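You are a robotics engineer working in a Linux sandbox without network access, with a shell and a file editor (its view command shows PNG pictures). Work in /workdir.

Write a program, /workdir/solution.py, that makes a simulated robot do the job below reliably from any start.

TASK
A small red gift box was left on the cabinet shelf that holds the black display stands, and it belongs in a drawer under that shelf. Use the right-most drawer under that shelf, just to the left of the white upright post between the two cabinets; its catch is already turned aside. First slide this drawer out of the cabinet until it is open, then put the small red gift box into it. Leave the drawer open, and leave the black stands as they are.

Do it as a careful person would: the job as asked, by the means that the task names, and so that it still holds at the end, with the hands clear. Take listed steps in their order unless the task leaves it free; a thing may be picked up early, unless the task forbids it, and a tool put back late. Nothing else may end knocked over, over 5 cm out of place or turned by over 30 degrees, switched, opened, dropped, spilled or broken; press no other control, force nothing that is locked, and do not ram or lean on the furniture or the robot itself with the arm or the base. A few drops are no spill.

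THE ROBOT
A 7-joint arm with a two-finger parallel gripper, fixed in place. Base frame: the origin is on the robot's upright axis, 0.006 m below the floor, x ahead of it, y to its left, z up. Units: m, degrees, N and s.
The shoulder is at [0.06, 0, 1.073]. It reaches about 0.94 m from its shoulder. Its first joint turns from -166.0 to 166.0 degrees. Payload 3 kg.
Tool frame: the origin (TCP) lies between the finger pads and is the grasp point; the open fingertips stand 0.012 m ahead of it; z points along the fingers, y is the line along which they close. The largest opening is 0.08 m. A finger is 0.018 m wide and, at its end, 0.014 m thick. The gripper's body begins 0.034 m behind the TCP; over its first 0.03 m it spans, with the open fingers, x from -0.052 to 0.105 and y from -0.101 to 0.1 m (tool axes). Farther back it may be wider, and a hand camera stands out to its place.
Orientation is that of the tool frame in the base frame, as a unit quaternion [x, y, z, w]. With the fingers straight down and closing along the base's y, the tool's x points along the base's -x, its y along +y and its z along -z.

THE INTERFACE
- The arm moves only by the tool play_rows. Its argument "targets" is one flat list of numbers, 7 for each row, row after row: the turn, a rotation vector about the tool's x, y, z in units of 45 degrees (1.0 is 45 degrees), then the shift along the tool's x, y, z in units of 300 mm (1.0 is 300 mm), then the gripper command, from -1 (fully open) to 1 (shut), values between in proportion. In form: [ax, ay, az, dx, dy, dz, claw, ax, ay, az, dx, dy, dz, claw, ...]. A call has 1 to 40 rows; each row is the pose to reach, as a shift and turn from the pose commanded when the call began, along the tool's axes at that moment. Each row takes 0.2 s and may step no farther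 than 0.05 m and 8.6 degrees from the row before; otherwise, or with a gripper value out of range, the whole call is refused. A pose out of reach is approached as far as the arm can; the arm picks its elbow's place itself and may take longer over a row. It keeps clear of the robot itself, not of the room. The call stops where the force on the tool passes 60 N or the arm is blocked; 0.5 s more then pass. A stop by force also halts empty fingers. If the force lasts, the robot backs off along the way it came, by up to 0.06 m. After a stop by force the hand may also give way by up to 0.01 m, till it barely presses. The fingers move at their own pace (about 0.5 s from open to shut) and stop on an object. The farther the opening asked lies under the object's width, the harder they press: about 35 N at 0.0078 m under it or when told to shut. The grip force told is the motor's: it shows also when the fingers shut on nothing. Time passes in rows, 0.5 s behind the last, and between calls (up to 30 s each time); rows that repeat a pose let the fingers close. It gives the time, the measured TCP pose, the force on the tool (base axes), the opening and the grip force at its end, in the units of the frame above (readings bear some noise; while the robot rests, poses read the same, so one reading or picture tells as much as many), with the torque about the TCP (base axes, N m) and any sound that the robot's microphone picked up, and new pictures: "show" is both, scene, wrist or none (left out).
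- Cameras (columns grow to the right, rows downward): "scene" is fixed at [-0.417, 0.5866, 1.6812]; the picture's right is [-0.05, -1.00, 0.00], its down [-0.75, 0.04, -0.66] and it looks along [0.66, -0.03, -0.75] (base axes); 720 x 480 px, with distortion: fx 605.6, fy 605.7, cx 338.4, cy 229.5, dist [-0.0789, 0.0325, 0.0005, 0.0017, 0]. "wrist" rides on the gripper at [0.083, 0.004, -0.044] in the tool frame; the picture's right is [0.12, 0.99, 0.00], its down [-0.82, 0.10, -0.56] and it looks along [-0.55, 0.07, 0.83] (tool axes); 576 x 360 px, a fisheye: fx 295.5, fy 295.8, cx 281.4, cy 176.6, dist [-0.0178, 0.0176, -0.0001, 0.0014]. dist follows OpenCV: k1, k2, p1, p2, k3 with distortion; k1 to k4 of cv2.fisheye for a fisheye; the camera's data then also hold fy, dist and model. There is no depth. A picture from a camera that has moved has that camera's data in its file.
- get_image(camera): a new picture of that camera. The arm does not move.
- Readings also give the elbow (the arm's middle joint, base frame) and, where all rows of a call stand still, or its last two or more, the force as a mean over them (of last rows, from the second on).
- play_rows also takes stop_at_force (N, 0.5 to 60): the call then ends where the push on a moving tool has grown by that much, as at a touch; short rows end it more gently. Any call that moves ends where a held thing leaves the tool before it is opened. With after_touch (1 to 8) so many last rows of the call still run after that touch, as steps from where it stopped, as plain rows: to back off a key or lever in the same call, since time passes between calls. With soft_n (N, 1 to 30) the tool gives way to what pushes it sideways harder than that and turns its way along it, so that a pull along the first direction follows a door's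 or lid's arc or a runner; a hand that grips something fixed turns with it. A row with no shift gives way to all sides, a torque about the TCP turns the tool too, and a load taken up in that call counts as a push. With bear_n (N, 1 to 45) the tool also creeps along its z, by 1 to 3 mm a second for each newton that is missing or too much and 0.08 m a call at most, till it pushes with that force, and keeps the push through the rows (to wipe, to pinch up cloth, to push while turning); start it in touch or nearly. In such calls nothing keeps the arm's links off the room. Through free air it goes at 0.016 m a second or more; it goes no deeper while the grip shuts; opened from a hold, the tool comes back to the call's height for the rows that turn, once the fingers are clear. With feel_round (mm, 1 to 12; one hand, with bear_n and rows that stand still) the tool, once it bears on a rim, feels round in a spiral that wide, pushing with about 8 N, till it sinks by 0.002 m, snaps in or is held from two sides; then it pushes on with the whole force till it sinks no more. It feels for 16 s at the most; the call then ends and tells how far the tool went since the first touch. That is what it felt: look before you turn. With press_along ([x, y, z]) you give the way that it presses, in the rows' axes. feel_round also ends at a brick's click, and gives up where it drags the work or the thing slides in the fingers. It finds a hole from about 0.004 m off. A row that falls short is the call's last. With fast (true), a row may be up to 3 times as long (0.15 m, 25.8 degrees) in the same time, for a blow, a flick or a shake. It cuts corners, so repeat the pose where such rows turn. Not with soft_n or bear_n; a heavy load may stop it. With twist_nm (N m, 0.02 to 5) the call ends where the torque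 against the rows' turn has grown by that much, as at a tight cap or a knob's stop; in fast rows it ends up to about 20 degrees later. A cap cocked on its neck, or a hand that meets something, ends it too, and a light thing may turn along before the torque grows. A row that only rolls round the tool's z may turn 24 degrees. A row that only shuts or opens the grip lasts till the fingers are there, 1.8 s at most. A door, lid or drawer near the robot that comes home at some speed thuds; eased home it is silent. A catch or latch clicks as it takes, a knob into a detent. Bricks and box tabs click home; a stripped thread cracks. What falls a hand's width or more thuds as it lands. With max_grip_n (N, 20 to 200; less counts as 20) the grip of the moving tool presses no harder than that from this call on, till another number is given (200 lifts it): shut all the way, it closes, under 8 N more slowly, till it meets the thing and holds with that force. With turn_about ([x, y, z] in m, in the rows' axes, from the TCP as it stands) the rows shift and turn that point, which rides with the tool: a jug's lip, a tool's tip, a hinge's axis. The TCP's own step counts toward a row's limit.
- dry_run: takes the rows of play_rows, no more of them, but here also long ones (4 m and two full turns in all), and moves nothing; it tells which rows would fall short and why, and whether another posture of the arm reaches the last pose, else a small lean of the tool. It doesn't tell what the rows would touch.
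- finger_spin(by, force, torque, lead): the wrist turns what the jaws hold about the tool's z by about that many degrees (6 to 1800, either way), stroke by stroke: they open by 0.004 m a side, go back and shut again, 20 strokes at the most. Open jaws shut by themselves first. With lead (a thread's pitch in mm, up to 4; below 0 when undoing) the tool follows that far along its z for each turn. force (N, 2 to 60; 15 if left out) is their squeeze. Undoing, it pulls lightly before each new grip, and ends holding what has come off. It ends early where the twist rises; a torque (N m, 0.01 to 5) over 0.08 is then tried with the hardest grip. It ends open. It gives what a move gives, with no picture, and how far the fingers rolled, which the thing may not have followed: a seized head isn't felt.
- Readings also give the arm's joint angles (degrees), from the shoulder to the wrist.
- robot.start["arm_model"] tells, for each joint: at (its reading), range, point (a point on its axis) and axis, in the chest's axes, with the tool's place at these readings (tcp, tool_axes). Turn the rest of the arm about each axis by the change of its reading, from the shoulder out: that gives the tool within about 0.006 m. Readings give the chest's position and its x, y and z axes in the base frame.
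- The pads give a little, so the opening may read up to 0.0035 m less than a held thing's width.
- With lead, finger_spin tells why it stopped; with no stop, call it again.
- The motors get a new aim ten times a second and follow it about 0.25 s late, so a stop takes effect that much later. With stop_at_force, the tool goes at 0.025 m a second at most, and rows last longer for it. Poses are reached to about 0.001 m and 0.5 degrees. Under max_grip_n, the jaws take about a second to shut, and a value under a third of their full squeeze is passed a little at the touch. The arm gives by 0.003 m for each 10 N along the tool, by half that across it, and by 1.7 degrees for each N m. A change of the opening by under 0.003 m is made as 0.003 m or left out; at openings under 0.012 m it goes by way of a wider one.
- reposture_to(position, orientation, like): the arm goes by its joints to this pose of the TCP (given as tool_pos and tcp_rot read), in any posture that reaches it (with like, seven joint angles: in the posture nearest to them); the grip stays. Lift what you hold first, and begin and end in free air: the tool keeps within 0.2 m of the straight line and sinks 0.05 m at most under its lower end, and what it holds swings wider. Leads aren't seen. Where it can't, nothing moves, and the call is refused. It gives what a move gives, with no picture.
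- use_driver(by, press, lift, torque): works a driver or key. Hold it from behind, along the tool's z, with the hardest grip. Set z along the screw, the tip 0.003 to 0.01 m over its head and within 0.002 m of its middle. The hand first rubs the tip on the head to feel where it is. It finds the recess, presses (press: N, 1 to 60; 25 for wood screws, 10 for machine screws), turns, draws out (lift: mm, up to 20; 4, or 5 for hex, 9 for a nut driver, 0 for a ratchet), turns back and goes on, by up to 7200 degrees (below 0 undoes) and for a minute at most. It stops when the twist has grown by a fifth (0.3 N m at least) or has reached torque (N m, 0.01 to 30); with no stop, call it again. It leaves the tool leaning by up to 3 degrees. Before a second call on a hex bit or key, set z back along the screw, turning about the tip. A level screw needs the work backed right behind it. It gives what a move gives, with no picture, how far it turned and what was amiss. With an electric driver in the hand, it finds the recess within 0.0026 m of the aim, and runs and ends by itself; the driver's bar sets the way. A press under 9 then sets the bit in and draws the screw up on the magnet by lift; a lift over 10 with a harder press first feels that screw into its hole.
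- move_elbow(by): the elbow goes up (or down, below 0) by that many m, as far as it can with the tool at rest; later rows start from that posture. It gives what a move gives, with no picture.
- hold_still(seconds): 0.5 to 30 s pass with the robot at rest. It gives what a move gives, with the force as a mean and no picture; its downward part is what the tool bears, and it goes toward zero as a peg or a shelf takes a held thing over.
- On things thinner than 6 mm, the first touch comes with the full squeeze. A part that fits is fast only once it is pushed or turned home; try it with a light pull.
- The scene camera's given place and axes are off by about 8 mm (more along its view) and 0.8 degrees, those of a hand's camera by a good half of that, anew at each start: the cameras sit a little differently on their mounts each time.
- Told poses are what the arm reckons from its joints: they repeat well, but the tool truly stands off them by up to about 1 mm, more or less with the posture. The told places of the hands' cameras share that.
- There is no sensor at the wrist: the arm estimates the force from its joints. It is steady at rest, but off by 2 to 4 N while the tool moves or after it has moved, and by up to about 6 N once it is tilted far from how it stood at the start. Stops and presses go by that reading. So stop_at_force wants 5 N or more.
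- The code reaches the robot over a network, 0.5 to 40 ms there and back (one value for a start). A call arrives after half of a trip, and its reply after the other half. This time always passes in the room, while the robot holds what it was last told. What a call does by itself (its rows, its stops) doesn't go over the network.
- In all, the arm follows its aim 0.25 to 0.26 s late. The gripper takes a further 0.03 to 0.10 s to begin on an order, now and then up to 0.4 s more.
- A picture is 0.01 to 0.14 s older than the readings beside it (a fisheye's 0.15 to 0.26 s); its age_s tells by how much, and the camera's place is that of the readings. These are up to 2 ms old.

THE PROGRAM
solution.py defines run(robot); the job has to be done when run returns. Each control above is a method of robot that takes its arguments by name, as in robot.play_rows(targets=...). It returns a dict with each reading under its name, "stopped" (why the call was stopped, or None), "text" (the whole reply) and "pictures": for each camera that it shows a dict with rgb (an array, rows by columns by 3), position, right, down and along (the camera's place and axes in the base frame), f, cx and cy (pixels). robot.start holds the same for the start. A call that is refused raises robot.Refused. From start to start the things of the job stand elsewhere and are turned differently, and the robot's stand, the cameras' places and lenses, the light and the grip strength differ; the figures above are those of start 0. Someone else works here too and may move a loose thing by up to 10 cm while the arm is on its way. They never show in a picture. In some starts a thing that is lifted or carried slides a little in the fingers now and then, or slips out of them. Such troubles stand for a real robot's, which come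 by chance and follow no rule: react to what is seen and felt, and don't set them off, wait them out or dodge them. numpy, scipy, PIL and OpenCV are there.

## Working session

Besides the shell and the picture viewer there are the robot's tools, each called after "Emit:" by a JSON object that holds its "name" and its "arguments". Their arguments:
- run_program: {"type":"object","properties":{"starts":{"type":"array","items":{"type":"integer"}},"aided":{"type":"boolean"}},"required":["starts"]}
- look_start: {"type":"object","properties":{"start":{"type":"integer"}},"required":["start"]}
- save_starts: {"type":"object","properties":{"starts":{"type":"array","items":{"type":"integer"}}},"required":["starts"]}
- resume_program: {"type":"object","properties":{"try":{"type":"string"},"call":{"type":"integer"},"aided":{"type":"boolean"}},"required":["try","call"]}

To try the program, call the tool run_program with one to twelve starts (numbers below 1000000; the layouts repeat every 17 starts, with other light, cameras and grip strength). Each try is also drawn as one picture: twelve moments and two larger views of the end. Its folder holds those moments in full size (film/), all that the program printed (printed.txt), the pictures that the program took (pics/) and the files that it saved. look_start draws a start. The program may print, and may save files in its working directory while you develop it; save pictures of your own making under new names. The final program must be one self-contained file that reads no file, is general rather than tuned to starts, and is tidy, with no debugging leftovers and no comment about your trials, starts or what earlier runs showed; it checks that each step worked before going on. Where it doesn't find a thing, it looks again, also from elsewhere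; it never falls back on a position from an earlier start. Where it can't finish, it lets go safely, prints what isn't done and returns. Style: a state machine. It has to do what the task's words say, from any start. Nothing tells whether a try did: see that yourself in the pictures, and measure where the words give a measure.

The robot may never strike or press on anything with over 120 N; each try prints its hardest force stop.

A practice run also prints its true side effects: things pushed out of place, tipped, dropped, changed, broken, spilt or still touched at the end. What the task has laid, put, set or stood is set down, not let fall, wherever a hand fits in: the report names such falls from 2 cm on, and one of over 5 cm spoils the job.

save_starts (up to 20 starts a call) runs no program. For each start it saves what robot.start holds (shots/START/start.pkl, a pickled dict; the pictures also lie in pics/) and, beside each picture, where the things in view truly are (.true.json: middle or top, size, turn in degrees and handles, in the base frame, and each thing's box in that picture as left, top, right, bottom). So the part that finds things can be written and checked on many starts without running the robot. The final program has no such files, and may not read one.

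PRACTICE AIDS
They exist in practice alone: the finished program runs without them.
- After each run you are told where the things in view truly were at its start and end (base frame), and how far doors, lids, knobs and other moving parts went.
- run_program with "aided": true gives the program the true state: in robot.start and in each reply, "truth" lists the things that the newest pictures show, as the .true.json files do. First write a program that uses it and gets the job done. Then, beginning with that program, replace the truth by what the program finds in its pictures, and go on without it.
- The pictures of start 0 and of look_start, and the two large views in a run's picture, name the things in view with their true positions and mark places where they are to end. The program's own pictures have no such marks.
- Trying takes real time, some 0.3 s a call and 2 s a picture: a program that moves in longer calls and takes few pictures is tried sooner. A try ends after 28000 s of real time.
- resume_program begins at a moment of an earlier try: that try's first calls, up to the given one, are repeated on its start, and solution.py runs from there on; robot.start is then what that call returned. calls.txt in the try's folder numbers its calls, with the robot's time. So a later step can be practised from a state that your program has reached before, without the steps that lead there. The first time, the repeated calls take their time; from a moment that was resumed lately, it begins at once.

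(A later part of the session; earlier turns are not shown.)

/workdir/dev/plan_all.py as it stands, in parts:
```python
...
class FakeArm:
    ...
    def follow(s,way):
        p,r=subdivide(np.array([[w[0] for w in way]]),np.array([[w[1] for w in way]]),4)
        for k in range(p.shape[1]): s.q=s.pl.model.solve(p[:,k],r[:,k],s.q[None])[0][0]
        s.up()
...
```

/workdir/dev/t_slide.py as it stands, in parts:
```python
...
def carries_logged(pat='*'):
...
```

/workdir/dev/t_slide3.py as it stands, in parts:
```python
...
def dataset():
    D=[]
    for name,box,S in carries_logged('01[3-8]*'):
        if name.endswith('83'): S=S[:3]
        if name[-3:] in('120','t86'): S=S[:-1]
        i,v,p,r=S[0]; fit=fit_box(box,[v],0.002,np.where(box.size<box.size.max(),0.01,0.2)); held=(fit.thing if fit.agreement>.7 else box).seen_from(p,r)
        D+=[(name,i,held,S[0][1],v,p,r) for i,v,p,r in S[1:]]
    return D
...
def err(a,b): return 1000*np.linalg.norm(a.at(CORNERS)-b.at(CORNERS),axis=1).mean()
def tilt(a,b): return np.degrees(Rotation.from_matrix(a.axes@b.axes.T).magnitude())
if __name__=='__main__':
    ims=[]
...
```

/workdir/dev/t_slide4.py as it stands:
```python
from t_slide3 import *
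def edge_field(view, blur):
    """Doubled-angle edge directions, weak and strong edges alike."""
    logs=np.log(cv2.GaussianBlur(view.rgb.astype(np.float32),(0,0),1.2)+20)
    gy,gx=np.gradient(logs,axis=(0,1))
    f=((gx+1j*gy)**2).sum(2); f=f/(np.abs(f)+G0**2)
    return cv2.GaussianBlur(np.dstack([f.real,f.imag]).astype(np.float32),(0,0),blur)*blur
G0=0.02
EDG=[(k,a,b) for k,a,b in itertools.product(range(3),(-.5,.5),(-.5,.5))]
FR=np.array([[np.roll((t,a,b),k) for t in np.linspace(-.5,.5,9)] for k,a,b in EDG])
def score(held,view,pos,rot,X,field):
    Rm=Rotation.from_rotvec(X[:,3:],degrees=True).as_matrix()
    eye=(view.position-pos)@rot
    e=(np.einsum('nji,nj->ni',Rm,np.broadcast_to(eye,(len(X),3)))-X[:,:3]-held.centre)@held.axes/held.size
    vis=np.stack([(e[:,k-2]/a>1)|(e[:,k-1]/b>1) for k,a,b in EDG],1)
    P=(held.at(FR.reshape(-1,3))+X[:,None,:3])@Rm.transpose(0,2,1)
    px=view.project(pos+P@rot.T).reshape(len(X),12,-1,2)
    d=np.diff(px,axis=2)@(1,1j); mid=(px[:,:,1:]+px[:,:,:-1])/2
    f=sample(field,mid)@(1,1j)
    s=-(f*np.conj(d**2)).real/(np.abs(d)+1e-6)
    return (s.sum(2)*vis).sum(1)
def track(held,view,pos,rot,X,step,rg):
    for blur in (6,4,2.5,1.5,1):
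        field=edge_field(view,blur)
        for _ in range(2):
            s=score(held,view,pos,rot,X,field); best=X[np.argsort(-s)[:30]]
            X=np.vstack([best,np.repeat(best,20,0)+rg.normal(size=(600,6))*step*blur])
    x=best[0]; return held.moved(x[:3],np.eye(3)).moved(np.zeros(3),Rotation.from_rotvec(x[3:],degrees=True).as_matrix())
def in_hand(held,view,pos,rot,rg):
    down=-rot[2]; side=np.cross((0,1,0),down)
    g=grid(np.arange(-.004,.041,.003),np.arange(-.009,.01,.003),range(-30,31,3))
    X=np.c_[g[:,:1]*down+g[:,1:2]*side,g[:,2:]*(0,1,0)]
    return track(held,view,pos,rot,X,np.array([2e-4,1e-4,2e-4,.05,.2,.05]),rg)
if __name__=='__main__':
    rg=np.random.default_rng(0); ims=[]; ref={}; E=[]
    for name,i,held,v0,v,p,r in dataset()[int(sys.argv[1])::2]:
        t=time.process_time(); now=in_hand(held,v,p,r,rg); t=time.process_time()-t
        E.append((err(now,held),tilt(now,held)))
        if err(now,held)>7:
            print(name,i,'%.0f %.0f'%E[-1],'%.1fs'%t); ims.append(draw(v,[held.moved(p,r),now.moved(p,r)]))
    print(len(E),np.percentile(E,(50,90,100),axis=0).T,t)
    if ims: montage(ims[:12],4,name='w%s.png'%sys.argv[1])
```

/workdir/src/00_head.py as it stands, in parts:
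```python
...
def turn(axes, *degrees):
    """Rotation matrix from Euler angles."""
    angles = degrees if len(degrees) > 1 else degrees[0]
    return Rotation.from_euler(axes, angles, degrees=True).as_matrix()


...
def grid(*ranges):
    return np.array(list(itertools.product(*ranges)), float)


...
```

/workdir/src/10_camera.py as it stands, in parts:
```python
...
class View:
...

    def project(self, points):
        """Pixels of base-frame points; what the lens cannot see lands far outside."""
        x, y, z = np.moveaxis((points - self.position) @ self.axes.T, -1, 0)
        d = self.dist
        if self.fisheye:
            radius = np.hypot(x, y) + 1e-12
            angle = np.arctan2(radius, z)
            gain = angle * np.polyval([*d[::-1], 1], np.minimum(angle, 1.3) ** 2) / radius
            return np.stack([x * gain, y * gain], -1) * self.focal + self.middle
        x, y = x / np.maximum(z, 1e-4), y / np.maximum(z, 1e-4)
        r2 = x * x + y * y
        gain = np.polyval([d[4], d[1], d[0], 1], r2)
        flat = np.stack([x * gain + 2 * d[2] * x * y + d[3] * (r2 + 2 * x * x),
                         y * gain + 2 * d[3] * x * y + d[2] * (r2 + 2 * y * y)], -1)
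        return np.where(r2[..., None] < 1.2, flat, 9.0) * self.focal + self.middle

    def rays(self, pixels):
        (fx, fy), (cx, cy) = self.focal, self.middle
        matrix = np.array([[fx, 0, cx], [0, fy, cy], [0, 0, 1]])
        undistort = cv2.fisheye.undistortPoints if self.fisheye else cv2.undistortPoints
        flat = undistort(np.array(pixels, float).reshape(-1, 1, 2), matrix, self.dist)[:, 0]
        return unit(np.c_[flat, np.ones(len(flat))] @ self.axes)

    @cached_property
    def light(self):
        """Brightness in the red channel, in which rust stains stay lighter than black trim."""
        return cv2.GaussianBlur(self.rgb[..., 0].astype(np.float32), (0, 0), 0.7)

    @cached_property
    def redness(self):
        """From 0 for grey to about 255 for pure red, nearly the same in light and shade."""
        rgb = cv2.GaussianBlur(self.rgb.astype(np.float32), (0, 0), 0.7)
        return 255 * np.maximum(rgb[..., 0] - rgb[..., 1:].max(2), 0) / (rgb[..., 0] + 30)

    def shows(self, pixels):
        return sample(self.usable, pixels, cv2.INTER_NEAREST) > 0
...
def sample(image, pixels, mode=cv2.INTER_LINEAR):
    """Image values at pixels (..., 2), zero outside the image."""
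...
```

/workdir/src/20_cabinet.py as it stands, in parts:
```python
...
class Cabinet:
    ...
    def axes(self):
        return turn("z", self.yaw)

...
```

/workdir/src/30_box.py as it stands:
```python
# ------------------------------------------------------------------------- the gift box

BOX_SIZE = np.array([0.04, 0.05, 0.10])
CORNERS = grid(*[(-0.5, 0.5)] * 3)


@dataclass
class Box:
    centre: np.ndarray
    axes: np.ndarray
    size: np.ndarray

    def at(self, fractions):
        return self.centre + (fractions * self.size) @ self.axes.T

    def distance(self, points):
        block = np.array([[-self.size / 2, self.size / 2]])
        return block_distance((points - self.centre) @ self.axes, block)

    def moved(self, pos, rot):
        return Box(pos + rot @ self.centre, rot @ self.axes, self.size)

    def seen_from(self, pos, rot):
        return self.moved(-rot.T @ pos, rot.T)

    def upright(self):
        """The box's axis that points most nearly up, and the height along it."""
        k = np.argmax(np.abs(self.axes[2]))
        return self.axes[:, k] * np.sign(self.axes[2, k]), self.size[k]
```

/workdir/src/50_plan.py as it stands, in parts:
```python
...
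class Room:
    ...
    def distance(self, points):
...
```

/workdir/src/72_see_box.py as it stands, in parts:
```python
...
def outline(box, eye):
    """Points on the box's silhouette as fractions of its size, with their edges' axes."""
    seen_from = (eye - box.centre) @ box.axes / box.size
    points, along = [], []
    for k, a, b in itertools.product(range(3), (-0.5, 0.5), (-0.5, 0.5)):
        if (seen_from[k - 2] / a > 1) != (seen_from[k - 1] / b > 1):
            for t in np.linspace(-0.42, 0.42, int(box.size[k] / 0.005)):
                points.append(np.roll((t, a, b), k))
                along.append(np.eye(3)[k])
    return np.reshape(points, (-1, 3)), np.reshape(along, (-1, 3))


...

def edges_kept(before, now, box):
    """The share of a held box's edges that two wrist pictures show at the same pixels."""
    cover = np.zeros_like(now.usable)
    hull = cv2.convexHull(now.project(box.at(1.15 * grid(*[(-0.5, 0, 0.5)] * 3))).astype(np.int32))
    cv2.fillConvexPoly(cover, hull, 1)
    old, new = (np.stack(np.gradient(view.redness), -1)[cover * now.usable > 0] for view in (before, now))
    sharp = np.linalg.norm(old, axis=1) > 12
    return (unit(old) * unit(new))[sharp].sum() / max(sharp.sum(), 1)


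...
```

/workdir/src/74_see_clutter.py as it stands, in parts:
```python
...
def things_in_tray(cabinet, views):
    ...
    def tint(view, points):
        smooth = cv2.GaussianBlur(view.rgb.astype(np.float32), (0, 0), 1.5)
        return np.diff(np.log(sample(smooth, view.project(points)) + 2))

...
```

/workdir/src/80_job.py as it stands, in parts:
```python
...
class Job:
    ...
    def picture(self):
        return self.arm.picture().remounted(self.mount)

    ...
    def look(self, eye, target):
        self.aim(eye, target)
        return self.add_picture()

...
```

View /workdir/dev/w0.png

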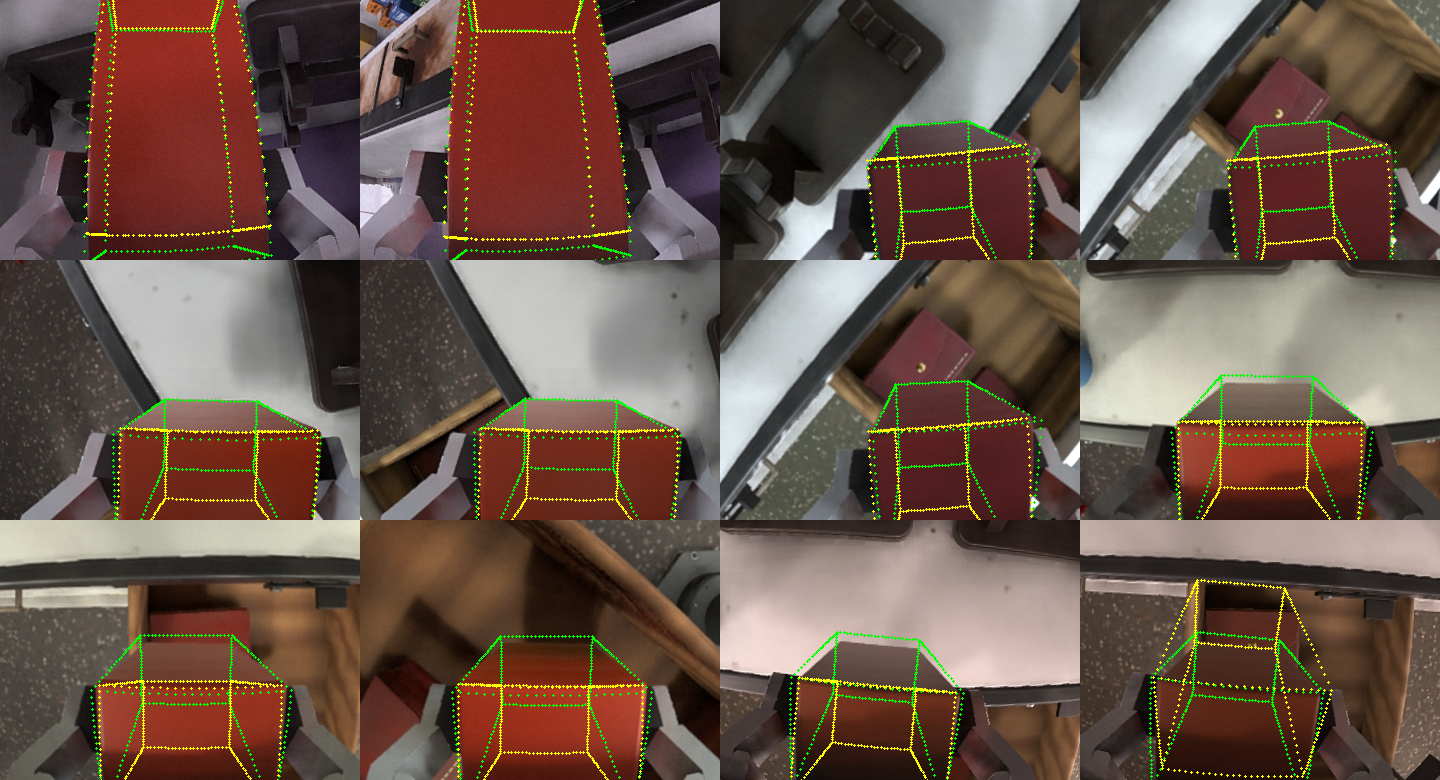

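```bash
cd /workdir/dev && export OMP_NUM_THREADS=1 OPENBLAS_NUM_THREADS=1 && python3 - <<'E'
s=open('t_slide4.py').read()
s=s.replace("vis=np.stack([(e[:,k-2]/a>1)|(e[:,k-1]/b>1) for k,a,b in EDG],1)","h=np.array([[(e[:,k-2]/a-1)*held.size[k-2]/2,(e[:,k-1]/b-1)*held.size[k-1]/2] for k,a,b in EDG]).T; vis=np.where(h.min(1)>0,np.clip(h.min(1)/FADE,0,1)**2,h.max(1)>0)")
s=s.replace("s=-(f*np.conj(d**2)).real/(np.abs(d)+1e-6)","s=-(f*np.conj(d**2)).real/(np.abs(d)+1e-6)-BASE*np.abs(d)*(f!=0)")
s=s.replace("G0=0.02","G0,BASE,FADE=map(float,os.environ.get('P','0.02 0.15 0.012').split())")
s=s.replace("print(name,i,'%.0f %.0f'%E[-1],'%.1fs'%t);","print(name[-3:],i,'%.0f/%.0f'%E[-1],end='; ');")
open('t_slide4.py','w').write(s)
E
for P in "0.02 0.15 0.012" "0.01 0.15 0.012" "0.01 0.3 0.012" "0.006 0.3 0.012"; do export P; echo $P; (python3 t_slide4.py 1 > a.txt &); python3 t_slide4.py 0; sleep 2; cat a.txt; done
```

```text
0.02 0.15 0.012
t17 83 7/7; t17 91 9/9; t64 64 19/18; t64 68 11/9; 121 58 7/2; 122 56 7/4; t34 62 23/18; t68 61 19/19; t68 65 9/7; 58 [[ 3.648  7.749 22.646]
 [ 1.923  7.286 19.058]] 0.11371974299999987
t64 62 12/9; t64 66 11/9; t64 70 18/17; t68 59 7/3; t68 63 7/3; t68 67 7/3; 58 [[ 3.559  6.963 18.074]
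 [ 1.998  5.127 16.819]] 0.10961505199999966
0.01 0.15 0.012
t17 83 7/7; t17 91 9/9; t64 64 17/16; t64 68 11/9; 121 58 8/2; 122 52 8/3; 122 56 7/5; t34 62 23/18; t68 61 19/18; 58 [[ 4.071  7.83  22.653]
 [ 1.989  7.165 18.03 ]] 0.118882245
t64 62 12/9; t64 66 12/9; t64 70 18/17; 122 58 9/4; t68 59 7/3; t68 63 7/3; t68 67 7/3; 58 [[ 4.14   7.085 18.306]
 [ 2.311  5.237 17.021]] 0.11487440400000004
0.01 0.3 0.012
t17 83 7/7; t17 91 9/8; t64 68 11/9; 121 58 8/2; 122 52 8/3; 122 56 7/4; t34 62 23/18; t68 61 19/18; 58 [[ 4.046  7.303 22.797]
 [ 1.953  5.365 18.172]] 0.11334561399999998
t64 62 11/9; t64 66 11/9; t64 70 18/17; 122 58 9/4; t68 59 7/3; t68 63 7/3; t68 67 7/3; 58 [[ 4.205  7.163 18.179]
 [ 2.437  4.993 16.816]] 0.11726226499999992
0.006 0.3 0.012
t17 83 7/7; t17 91 9/8; t64 68 11/9; 121 58 8/2; 122 52 8/3; 122 56 7/4; t34 62 9/8; t68 61 19/18; t68 65 8/3; 58 [[ 4.108  7.587 18.627]
 [ 2.057  5.852 17.651]] 0.11078431199999983
t64 62 12/9; t64 66 12/9; t64 70 18/17; 122 58 9/4; 126 58 8/4; t68 63 8/3; t68 67 7/3; 58 [[ 4.304  7.261 18.226]
 [ 2.704  5.452 16.935]] 0.11055691200000073
```

```bash
cd /workdir/dev && export OMP_NUM_THREADS=1 OPENBLAS_NUM_THREADS=1 && python3 - <<'E'
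p='/workdir/src/72_see_box.py'; s=open(p).read()
s=s[:s.index('def edges_kept')]+'''def edge_field(view, blur):
    """Edge normals as doubled angles, in which faint edges count nearly as much as strong ones."""
    down, right = np.gradient(np.log(view.smooth + 20), axis=(0, 1))
    doubled = ((right + 1j * down) ** 2).sum(2)
    doubled /= np.abs(doubled) + 1e-4
    return blur * cv2.GaussianBlur(np.dstack([doubled.real, doubled.imag]), (0, 0), blur)


def edge_scores(box, view, field, motions):
    """How well a box's edges lie on the field's after each motion (shift, then rotation vector)."""
    shift, swing = motions[:, :3], Rotation.from_rotvec(motions[:, 3:], degrees=True).as_matrix()
    eye = (view.position @ swing - shift - box.centre) @ box.axes
    score = 0
    for k, a, b in BOX_EDGES:
        points = box.at(np.roll(grid(np.linspace(-0.5, 0.5, 9), (a,), (b,)), k, 1))
        pixels = view.project((points + shift[:, None]) @ swing.transpose(0, 2, 1))
        steps = np.diff(pixels, axis=1) @ (1, 1j)
        normals = sample(field, (pixels[:, 1:] + pixels[:, :-1]) / 2) @ (1, 1j)
        match = -(normals * np.exp(-2j * np.angle(steps))).real - 0.3 * (normals != 0)
        # An edge shows if one of its faces does, and merges with the outline if one is edge-on.
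        facing = np.array([2 * side * eye[:, j] - box.size[j] / 2 for j, side in ((k - 2, a), (k - 1, b))])
        weight = np.where(facing.min(0) > 0, np.minimum(facing.min(0) / 0.012, 1) ** 2, facing.max(0) > 0)
        score += weight * (match * np.abs(steps)).sum(1)
    return score


def best_motion(box, view, motions):
    """Refine guessed motions of a box; the best, or none if staying explains the picture as well."""
    random = np.random.default_rng(0)
    for blur in (6, 4, 2.5, 1.5, 1):
        field = edge_field(view, blur)
        for _ in range(3):
            score = edge_scores(box, view, field, motions) - TILT_COST * np.linalg.norm(motions[:, 3:], axis=1)
            best = motions[np.argsort(-score)[:30]]
            jitter = blur * random.normal(0, (2e-4, 1e-4, 2e-4, 0.05, 0.2, 0.05), (600, 6))
            motions = np.vstack([best, np.repeat(best, 20, 0) + jitter])
    stay = edge_scores(box, view, edge_field(view, 1), np.zeros((1, 6)))[0]
    swing = Rotation.from_rotvec(best[0, 3:], degrees=True).as_matrix()
    return (swing @ best[0, :3], swing), stay, score.max()

TILT_COST = 2

'''
s=s.replace("for k, a, b in itertools.product(range(3), (-0.5, 0.5), (-0.5, 0.5)):","for k, a, b in BOX_EDGES:")
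open(p,'w').write(s)
p='/workdir/src/30_box.py'; s=open(p).read()
s=s.replace("CORNERS = grid(*[(-0.5, 0.5)] * 3)\n","CORNERS = grid(*[(-0.5, 0.5)] * 3)\n# Each edge by the axis it runs along and its place on the two axes that follow.\nBOX_EDGES = list(itertools.product(range(3), (-0.5, 0.5), (-0.5, 0.5)))\n")
open(p,'w').write(s)
p='/workdir/src/10_camera.py'; s=open(p).read()
old=s[s.index('    def rays(self'):s.index('    @cached_property\n    def light')]
s=s.replace(old,'''    @cached_property
    def smooth(self):
        return cv2.GaussianBlur(self.rgb.astype(np.float32), (0, 0), 1.3)

''')
open(p,'w').write(s)
p='/workdir/src/74_see_clutter.py'; s=open(p).read()
s=s.replace('''        smooth = cv2.GaussianBlur(view.rgb.astype(np.float32), (0, 0), 1.5)
        return np.diff(np.log(sample(smooth,''','''        return np.diff(np.log(sample(view.smooth,''')
open(p,'w').write(s)
E
cat > t_slide5.py <<'E'
from t_slide3 import *
import lib
lib.TILT_COST=float(os.environ.get('T',2))
def tv(v,p,r): return replace(v,position=(v.position-p)@r,axes=v.axes@r)
def slides(down):
    g=grid(np.arange(-.003,.041,.003),np.arange(-.009,.01,.003),range(-30,31,3))
    return np.c_[g[:,:2]@[down,np.cross((0,1,0),down)],g[:,2:]*(0,1,0)]
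def settles(box):
    g=grid(*[(-.003,0,.003)]*3,range(-24,25,4)); return np.c_[g[:,:3],g[:,3:]*box.axes[:,box.size.argmax()]]
if __name__=='__main__':
  for name,box,S in list(carries_logged('01[3-8]*'))[int(sys.argv[1])::2]:
    i,v,p,r=S[0]; held=box.seen_from(p,r); m,s0,s1=best_motion(held,tv(v,p,r),settles(held)); seen=held.moved(*m); o=['%.0f/%.0f %.0f |'%(err(seen,held),tilt(seen,held),s1)]
    for i,v,p,r in S[1:]:
        m,s0,s1=best_motion(seen,tv(v,p,r),slides(-r[2])); n=seen.moved(*m); o.append('%.0f/%.0f:%.2f'%(err(n,seen),tilt(n,seen),s0/s1))
    print(name[-3:],*o,flush=True)
E
(python3 t_slide5.py 1 > a.txt &); python3 t_slide5.py 0; sleep 3; cat a.txt
```

```text
t17 5/3 322 | 8/8:1.03 8/8:0.88 8/8:1.05 7/8:0.89 10/10:1.08 1/1:0.90
t45 4/1 488 | 1/1:0.97 1/1:0.97 1/0:0.95 1/1:0.93
t75 7/2 470 | 0/0:1.00 0/0:0.92 1/1:0.95 2/1:0.83 1/1:0.89
120 6/2 522 | 1/1:0.98 1/0:0.99 2/2:0.94 1/1:0.89 42/1:-0.05
122 14/19 501 | 1/1:0.97 4/2:0.77 2/2:0.76 2/1:0.78
124 2/2 325 | 2/1:0.94 2/1:0.91 1/1:0.98 1/1:0.88 2/1:0.88 1/1:0.98 4/0:0.93 1/0:0.88
126 5/2 482 | 2/2:0.93 4/1:0.93 5/1:0.86 1/1:0.87 4/1:0.93
128 5/3 428 | 1/0:0.93 1/1:0.92 2/1:0.89 2/2:0.80 1/1:0.93
t34 4/4 387 | 1/1:0.94 1/1:0.95 1/1:0.95 23/22:1.94 1/1:0.72 1/0:0.87
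t83 7/3 482 | 1/0:0.84 1/1:0.99 30/2:-0.21 30/1:-0.02 34/1:-0.28 31/1:-0.09
t90 7/1 355 | 1/1:0.98 2/1:0.95 2/1:0.86 2/0:0.89 2/0:0.95
t26 6/2 544 | 1/1:0.90 3/0:0.91 2/1:0.91 3/1:0.88 3/1:0.90
t64 2/0 230 | 11/9:0.96 3/1:0.92 11/9:0.95 11/9:0.95 18/17:1.17
t32 5/5 493 | 1/1:0.94 1/1:0.90 2/2:0.90 1/2:0.85 2/2:0.90 2/2:0.93
121 6/4 417 | 2/2:0.98 1/2:0.96 1/1:0.98 3/2:0.85 1/1:0.99
123 4/7 387 | 2/1:0.94 1/1:0.91 4/3:0.92 4/2:0.90 2/1:0.95 2/2:0.95
125 5/3 495 | 1/0:0.93 0/0:0.93 1/1:0.91 1/1:0.90 1/1:0.88
127 3/1 378 | 0/0:0.98 1/1:0.98 1/0:0.98 1/1:0.86 1/0:0.93 1/0:0.90 1/1:0.95
124 6/1 321 | 1/0:0.96 1/0:0.99 1/1:0.85 2/0:0.84 2/0:0.97
t68 7/3 341 | 1/0:0.95 1/0:0.98 1/0:0.98 23/21:1.40 0/0:0.97 1/1:0.91 1/0:0.93 2/1:0.94 2/0:0.87
t86 6/4 553 | 1/0:0.96 2/1:0.98 3/2:0.87 1/0:0.90 5/1:-2.09
t94 4/0 451 | 2/2:0.93 0/0:1.00 1/0:0.96 0/0:0.98 1/0:0.94
```

```bash
cd /workdir/dev && export OMP_NUM_THREADS=1 OPENBLAS_NUM_THREADS=1 && python3 - <<'E'
p='/workdir/src/72_see_box.py'; s=open(p).read()
s=s[:s.index('def edge_field')]
open(p,'w').write(s)
open('/workdir/src/73_see_hold.py','w').write('''# ------------------------------------------------------- watching the box in the fingers

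class Hold:
    """A box in the fingers. Boxes and views are in tool axes here.

    So close up, the camera's small errors put the box off its place in the picture.
    Its look is therefore followed apart, and only the changes are passed on to the box.
    """

    def __init__(self, box, view):
        normal = box.axes[:, np.argmax(np.abs(box.axes[1]))]
        squaring_up = np.degrees(np.cross(normal, (0, np.sign(normal[1]), 0)))
        guesses = grid(*[(-0.003, 0, 0.003)] * 3, np.linspace(0, 1, 7))
        motion, _ = best_motion(box, view, np.c_[guesses[:, :3], guesses[:, 3:] * squaring_up])
        self.box, self.look = box, box.moved(*motion)

    def follow(self, view, down):
        """Tell whether the box has slid or swung between the pads, and take that in."""
        guesses = grid(np.arange(-0.003, 0.041, 0.003), np.arange(-0.009, 0.01, 0.003), range(-30, 31, 3))
        shifts = guesses[:, :2] @ [down, np.cross(CLOSING, down)]
        motion, score = best_motion(self.look, view, np.c_[shifts, guesses[:, 2:] * CLOSING])
        unmoved = edge_scores(self.look, view, edge_field(view, 1), np.zeros((1, 6)))[0]
        moved_by = np.linalg.norm(self.look.moved(*motion).at(CORNERS) - self.look.at(CORNERS), axis=1)
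        if score < 100 or unmoved > 0.5 * score or moved_by.mean() < 0.006:
            return False
        self.box, self.look = self.box.moved(*motion), self.look.moved(*motion)
        return True

    @property
    def shallow(self):
        return self.box.distance(np.zeros((1, 3)))[0] > -0.004


def edge_field(view, blur):
    """Edge normals as doubled angles, in which faint edges count nearly as much as strong ones."""
    down, right = np.gradient(np.log(view.smooth + 20), axis=(0, 1))
    doubled = ((right + 1j * down) ** 2).sum(2)
    doubled /= np.abs(doubled) + 1e-4
    return blur * cv2.GaussianBlur(np.dstack([doubled.real, doubled.imag]), (0, 0), blur)


def edge_scores(box, view, field, motions):
    """How well a box's edges lie on the field's after each motion (shift, then rotation vector)."""
    shift, swing = motions[:, :3], Rotation.from_rotvec(motions[:, 3:], degrees=True).as_matrix()
    eye = (view.position @ swing - shift - box.centre) @ box.axes
    score = 0
    for k, a, b in BOX_EDGES:
        points = box.at(np.roll(grid(np.linspace(-0.5, 0.5, 9), (a,), (b,)), k, 1))
        pixels = view.project((points + shift[:, None]) @ swing.transpose(0, 2, 1))
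        steps = np.diff(pixels, axis=1) @ (1, 1j)
        normals = sample(field, (pixels[:, 1:] + pixels[:, :-1]) / 2) @ (1, 1j)
        match = -(normals * np.exp(-2j * np.angle(steps))).real - 0.3 * (normals != 0)
        # An edge shows if one of its faces does, and merges with the outline if one is edge-on.
        less, more = np.sort([2 * side * eye[:, j] - box.size[j] / 2
                              for j, side in ((k - 2, a), (k - 1, b))], 0)
        weight = np.where(less > 0, np.minimum(less / 0.012, 1) ** 2, more > 0)
        score += weight * (match * np.abs(steps)).sum(1)
    return score - 2 * np.linalg.norm(motions[:, 3:], axis=1)


def best_motion(box, view, motions):
    """Refine guessed motions of a box on ever sharper edges; gives the best with its score."""
    random = np.random.default_rng(0)
    score = edge_scores(box, view, edge_field(view, 5), motions)
    for blur, count in ((5, 300), (3.5, 150), (2.5, 80), (1.5, 40), (1, 20)):
        field, motions = edge_field(view, blur), motions[np.argsort(-score)[:count]]
        for _ in range(4):
            jitter = random.normal(0, (2e-4, 1e-4, 2e-4, 0.05, 0.2, 0.05), (8, *motions.shape))
            tries = np.concatenate([[motions], motions + blur * jitter])
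            scores = edge_scores(box, view, field, tries.reshape(-1, 6)).reshape(len(tries), -1)
            motions, score = tries[scores.argmax(0), np.arange(len(motions))], scores.max(0)
    shift, swing = motions[np.argmax(score)].reshape(2, 3)
    swing = Rotation.from_rotvec(swing, degrees=True).as_matrix()
    return (swing @ shift, swing), score.max()


'''.replace("np.cross(normal, (0, np.sign(normal[1]), 0))","np.sign(normal[1]) * np.cross(normal, CLOSING)").replace('''
class Hold:''','''
CLOSING = np.array([0.0, 1.0, 0.0])


class Hold:'''))
p='/workdir/src/10_camera.py'; s=open(p).read()
s=s.replace('''    def project(self, points):''','''    def seen_from(self, pos, rot):
        return replace(self, position=(self.position - pos) @ rot, axes=self.axes @ rot)

    def project(self, points):''')
open(p,'w').write(s)
E
cat > t_slide5.py <<'E'
from t_slide3 import *
import lib,copy
bm=lib.best_motion
def spy(*a):
    global last; last=bm(*a); return last
lib.best_motion=spy
rg=np.random.default_rng(1)
if __name__=='__main__':
  for name,box,S in list(carries_logged(sys.argv[2]))[int(sys.argv[1])::2]:
    i,v,p,r=S[0]; H=Hold(box.seen_from(p,r),v.seen_from(p,r)); o=['%.0f/%.0f %.0f |'%(err(H.look,H.box),tilt(H.look,H.box),last[1])]
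    for i,v,p,r in S[1:]:
        h=copy.copy(H); t=time.process_time()
        if len(sys.argv)>3:
            h.look=H.look.moved(np.zeros(3),turn('y',rg.uniform(-20,20))).moved(rg.uniform(0,.02)*r[2],np.eye(3)); s=h.follow(v.seen_from(p,r),-r[2]); o.append('%.0f/%.0f%s'%(err(h.look,H.look),tilt(h.look,H.look),'' if s else '-'))
        else:
            s=h.follow(v.seen_from(p,r),-r[2]); n=H.look.moved(*last[0]); o.append('%.0f/%.0f:%.0f%s'%(err(n,H.look),tilt(n,H.look),last[1],'!' if s else ''))
    print(name[-3:],*o,'%.1fs'%(time.process_time()-t),flush=True)
E
(python3 t_slide5.py 1 '01[3-8]*' > a.txt &); python3 t_slide5.py 0 '01[3-8]*'; sleep 5; cat a.txt; echo;  (python3 t_slide5.py 1 '01[3-8]*' p > a.txt &); python3 t_slide5.py 0 '01[3-8]*' p; sleep 5; cat a.txt
```

```text
t17 5/3 320 | 8/9:306 1/0:308 1/1:302 7/8:303 1/1:315 1/1:325 0.3s
t45 4/1 488 | 1/1:501 1/1:496 1/1:485 1/1:483 0.3s
t75 7/2 469 | 1/1:482 1/1:478 1/1:474 2/1:460 1/1:452 0.3s
120 6/2 522 | 1/1:526 1/0:525 1/1:508 1/1:512 5/3:69 0.3s
122 4/2 495 | 0/1:497 1/1:491 7/6:460 1/0:489 0.3s
124 6/2 325 | 1/1:350 1/1:360 4/1:350 3/0:294 0/0:305 1/1:338 1/0:349 3/0:330 0.3s
126 5/2 482 | 5/0:490 4/1:500 5/0:492 1/1:459 4/1:484 0.3s
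128 5/1 429 | 1/1:437 2/1:434 1/1:421 2/1:418 1/0:418 0.3s
t34 4/3 387 | 1/1:407 1/1:407 1/1:409 1/1:369 1/0:370 1/1:393 0.3s
t83 7/3 482 | 1/0:484 1/0:493 30/1:552! 30/1:561! 34/1:526! 31/1:571! 0.3s
t90 7/1 355 | 1/0:372 2/1:370 2/1:294 1/0:358 2/0:360 0.3s
t26 6/3 539 | 1/2:559 3/1:559 2/2:546 3/1:540 3/1:568 0.3s
t64 3/0 230 | 2/1:219 3/1:217 11/8:197 10/8:216 1/0:221 0.3s
t32 5/4 487 | 1/1:501 1/1:483 2/2:484 1/0:517 1/1:480 1/1:502 0.3s
121 5/4 417 | 2/2:421 2/2:423 1/1:424 3/2:389 1/0:414 0.3s
123 3/4 400 | 1/1:404 1/0:402 4/2:386 3/1:391 4/2:382 3/0:389 0.3s
125 5/2 498 | 1/0:493 1/1:500 1/1:495 1/0:484 1/1:483 0.3s
127 3/1 378 | 1/1:388 1/0:391 1/0:397 1/1:377 1/0:389 1/0:387 1/0:383 0.4s
124 6/1 320 | 1/1:351 1/1:350 1/0:303 2/0:342 2/1:326 0.4s
t68 7/3 338 | 1/0:361 1/0:355 0/0:357 1/0:298 1/0:337 2/0:337 1/0:351 2/1:342 2/0:336 0.3s
t86 6/3 548 | 2/1:546 1/1:549 1/1:534 1/1:552 6/6:61 0.3s
t94 4/0 451 | 2/2:450 0/0:455 1/1:440 0/0:452 1/0:451 0.3s

t17 5/3 320 | 9/9 3/3 3/3 7/8 2/2- 1/1 0.3s
t45 4/1 488 | 1/1 1/1 1/1 1/1 0.3s
t75 7/2 469 | 1/1 20/1- 2/2 6/2- 1/1 0.3s
120 6/2 522 | 2/1- 1/1 1/1 2/1 2/2- 0.4s
122 4/2 495 | 1/1 6/4- 7/6 15/0- 0.3s
124 6/2 325 | 1/1 0/0 4/1 3/1 1/1 3/1 1/0 1/1 0.3s
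126 5/2 482 | 3/3 4/1 3/3 2/1 3/3 0.4s
128 5/1 429 | 4/4- 2/1 2/1 3/2 1/1 0.4s
t34 4/3 387 | 1/1 1/1 1/1 1/1 4/4- 1/0 0.4s
t83 7/3 482 | 1/1 1/0 30/1 30/1 35/2 31/1 0.3s
t90 7/1 355 | 2/1 3/1 2/1 1/0 3/1 0.3s
t26 6/3 539 | 1/1 3/1 2/1 3/2 2/2- 0.3s
t64 3/0 230 | 11/9 7/7 11/8 13/13 12/12- 0.3s
t32 5/4 487 | 1/2 20/1- 2/2 1/1 1/1 2/1- 0.3s
121 5/4 417 | 2/2 3/3 1/1 2/2- 1/0 0.3s
123 3/4 400 | 1/1 1/1 4/2 4/3 2/2 4/4 0.3s
125 5/2 498 | 1/1 1/1 1/1 1/0 1/1 0.3s
127 3/1 378 | 1/1 1/1 1/0 1/1 1/0 3/4- 1/1 0.3s
124 6/1 320 | 1/1 1/0 1/1 2/0 2/1 0.3s
t68 7/3 338 | 1/0 1/1 4/4- 0/0 0/0 2/0 1/0 2/1 2/0 0.3s
t86 6/3 548 | 4/2- 1/1 3/3 1/1 9/8- 0.3s
t94 4/0 451 | 1/1 2/2 2/2 2/2 8/2- 0.3s
```

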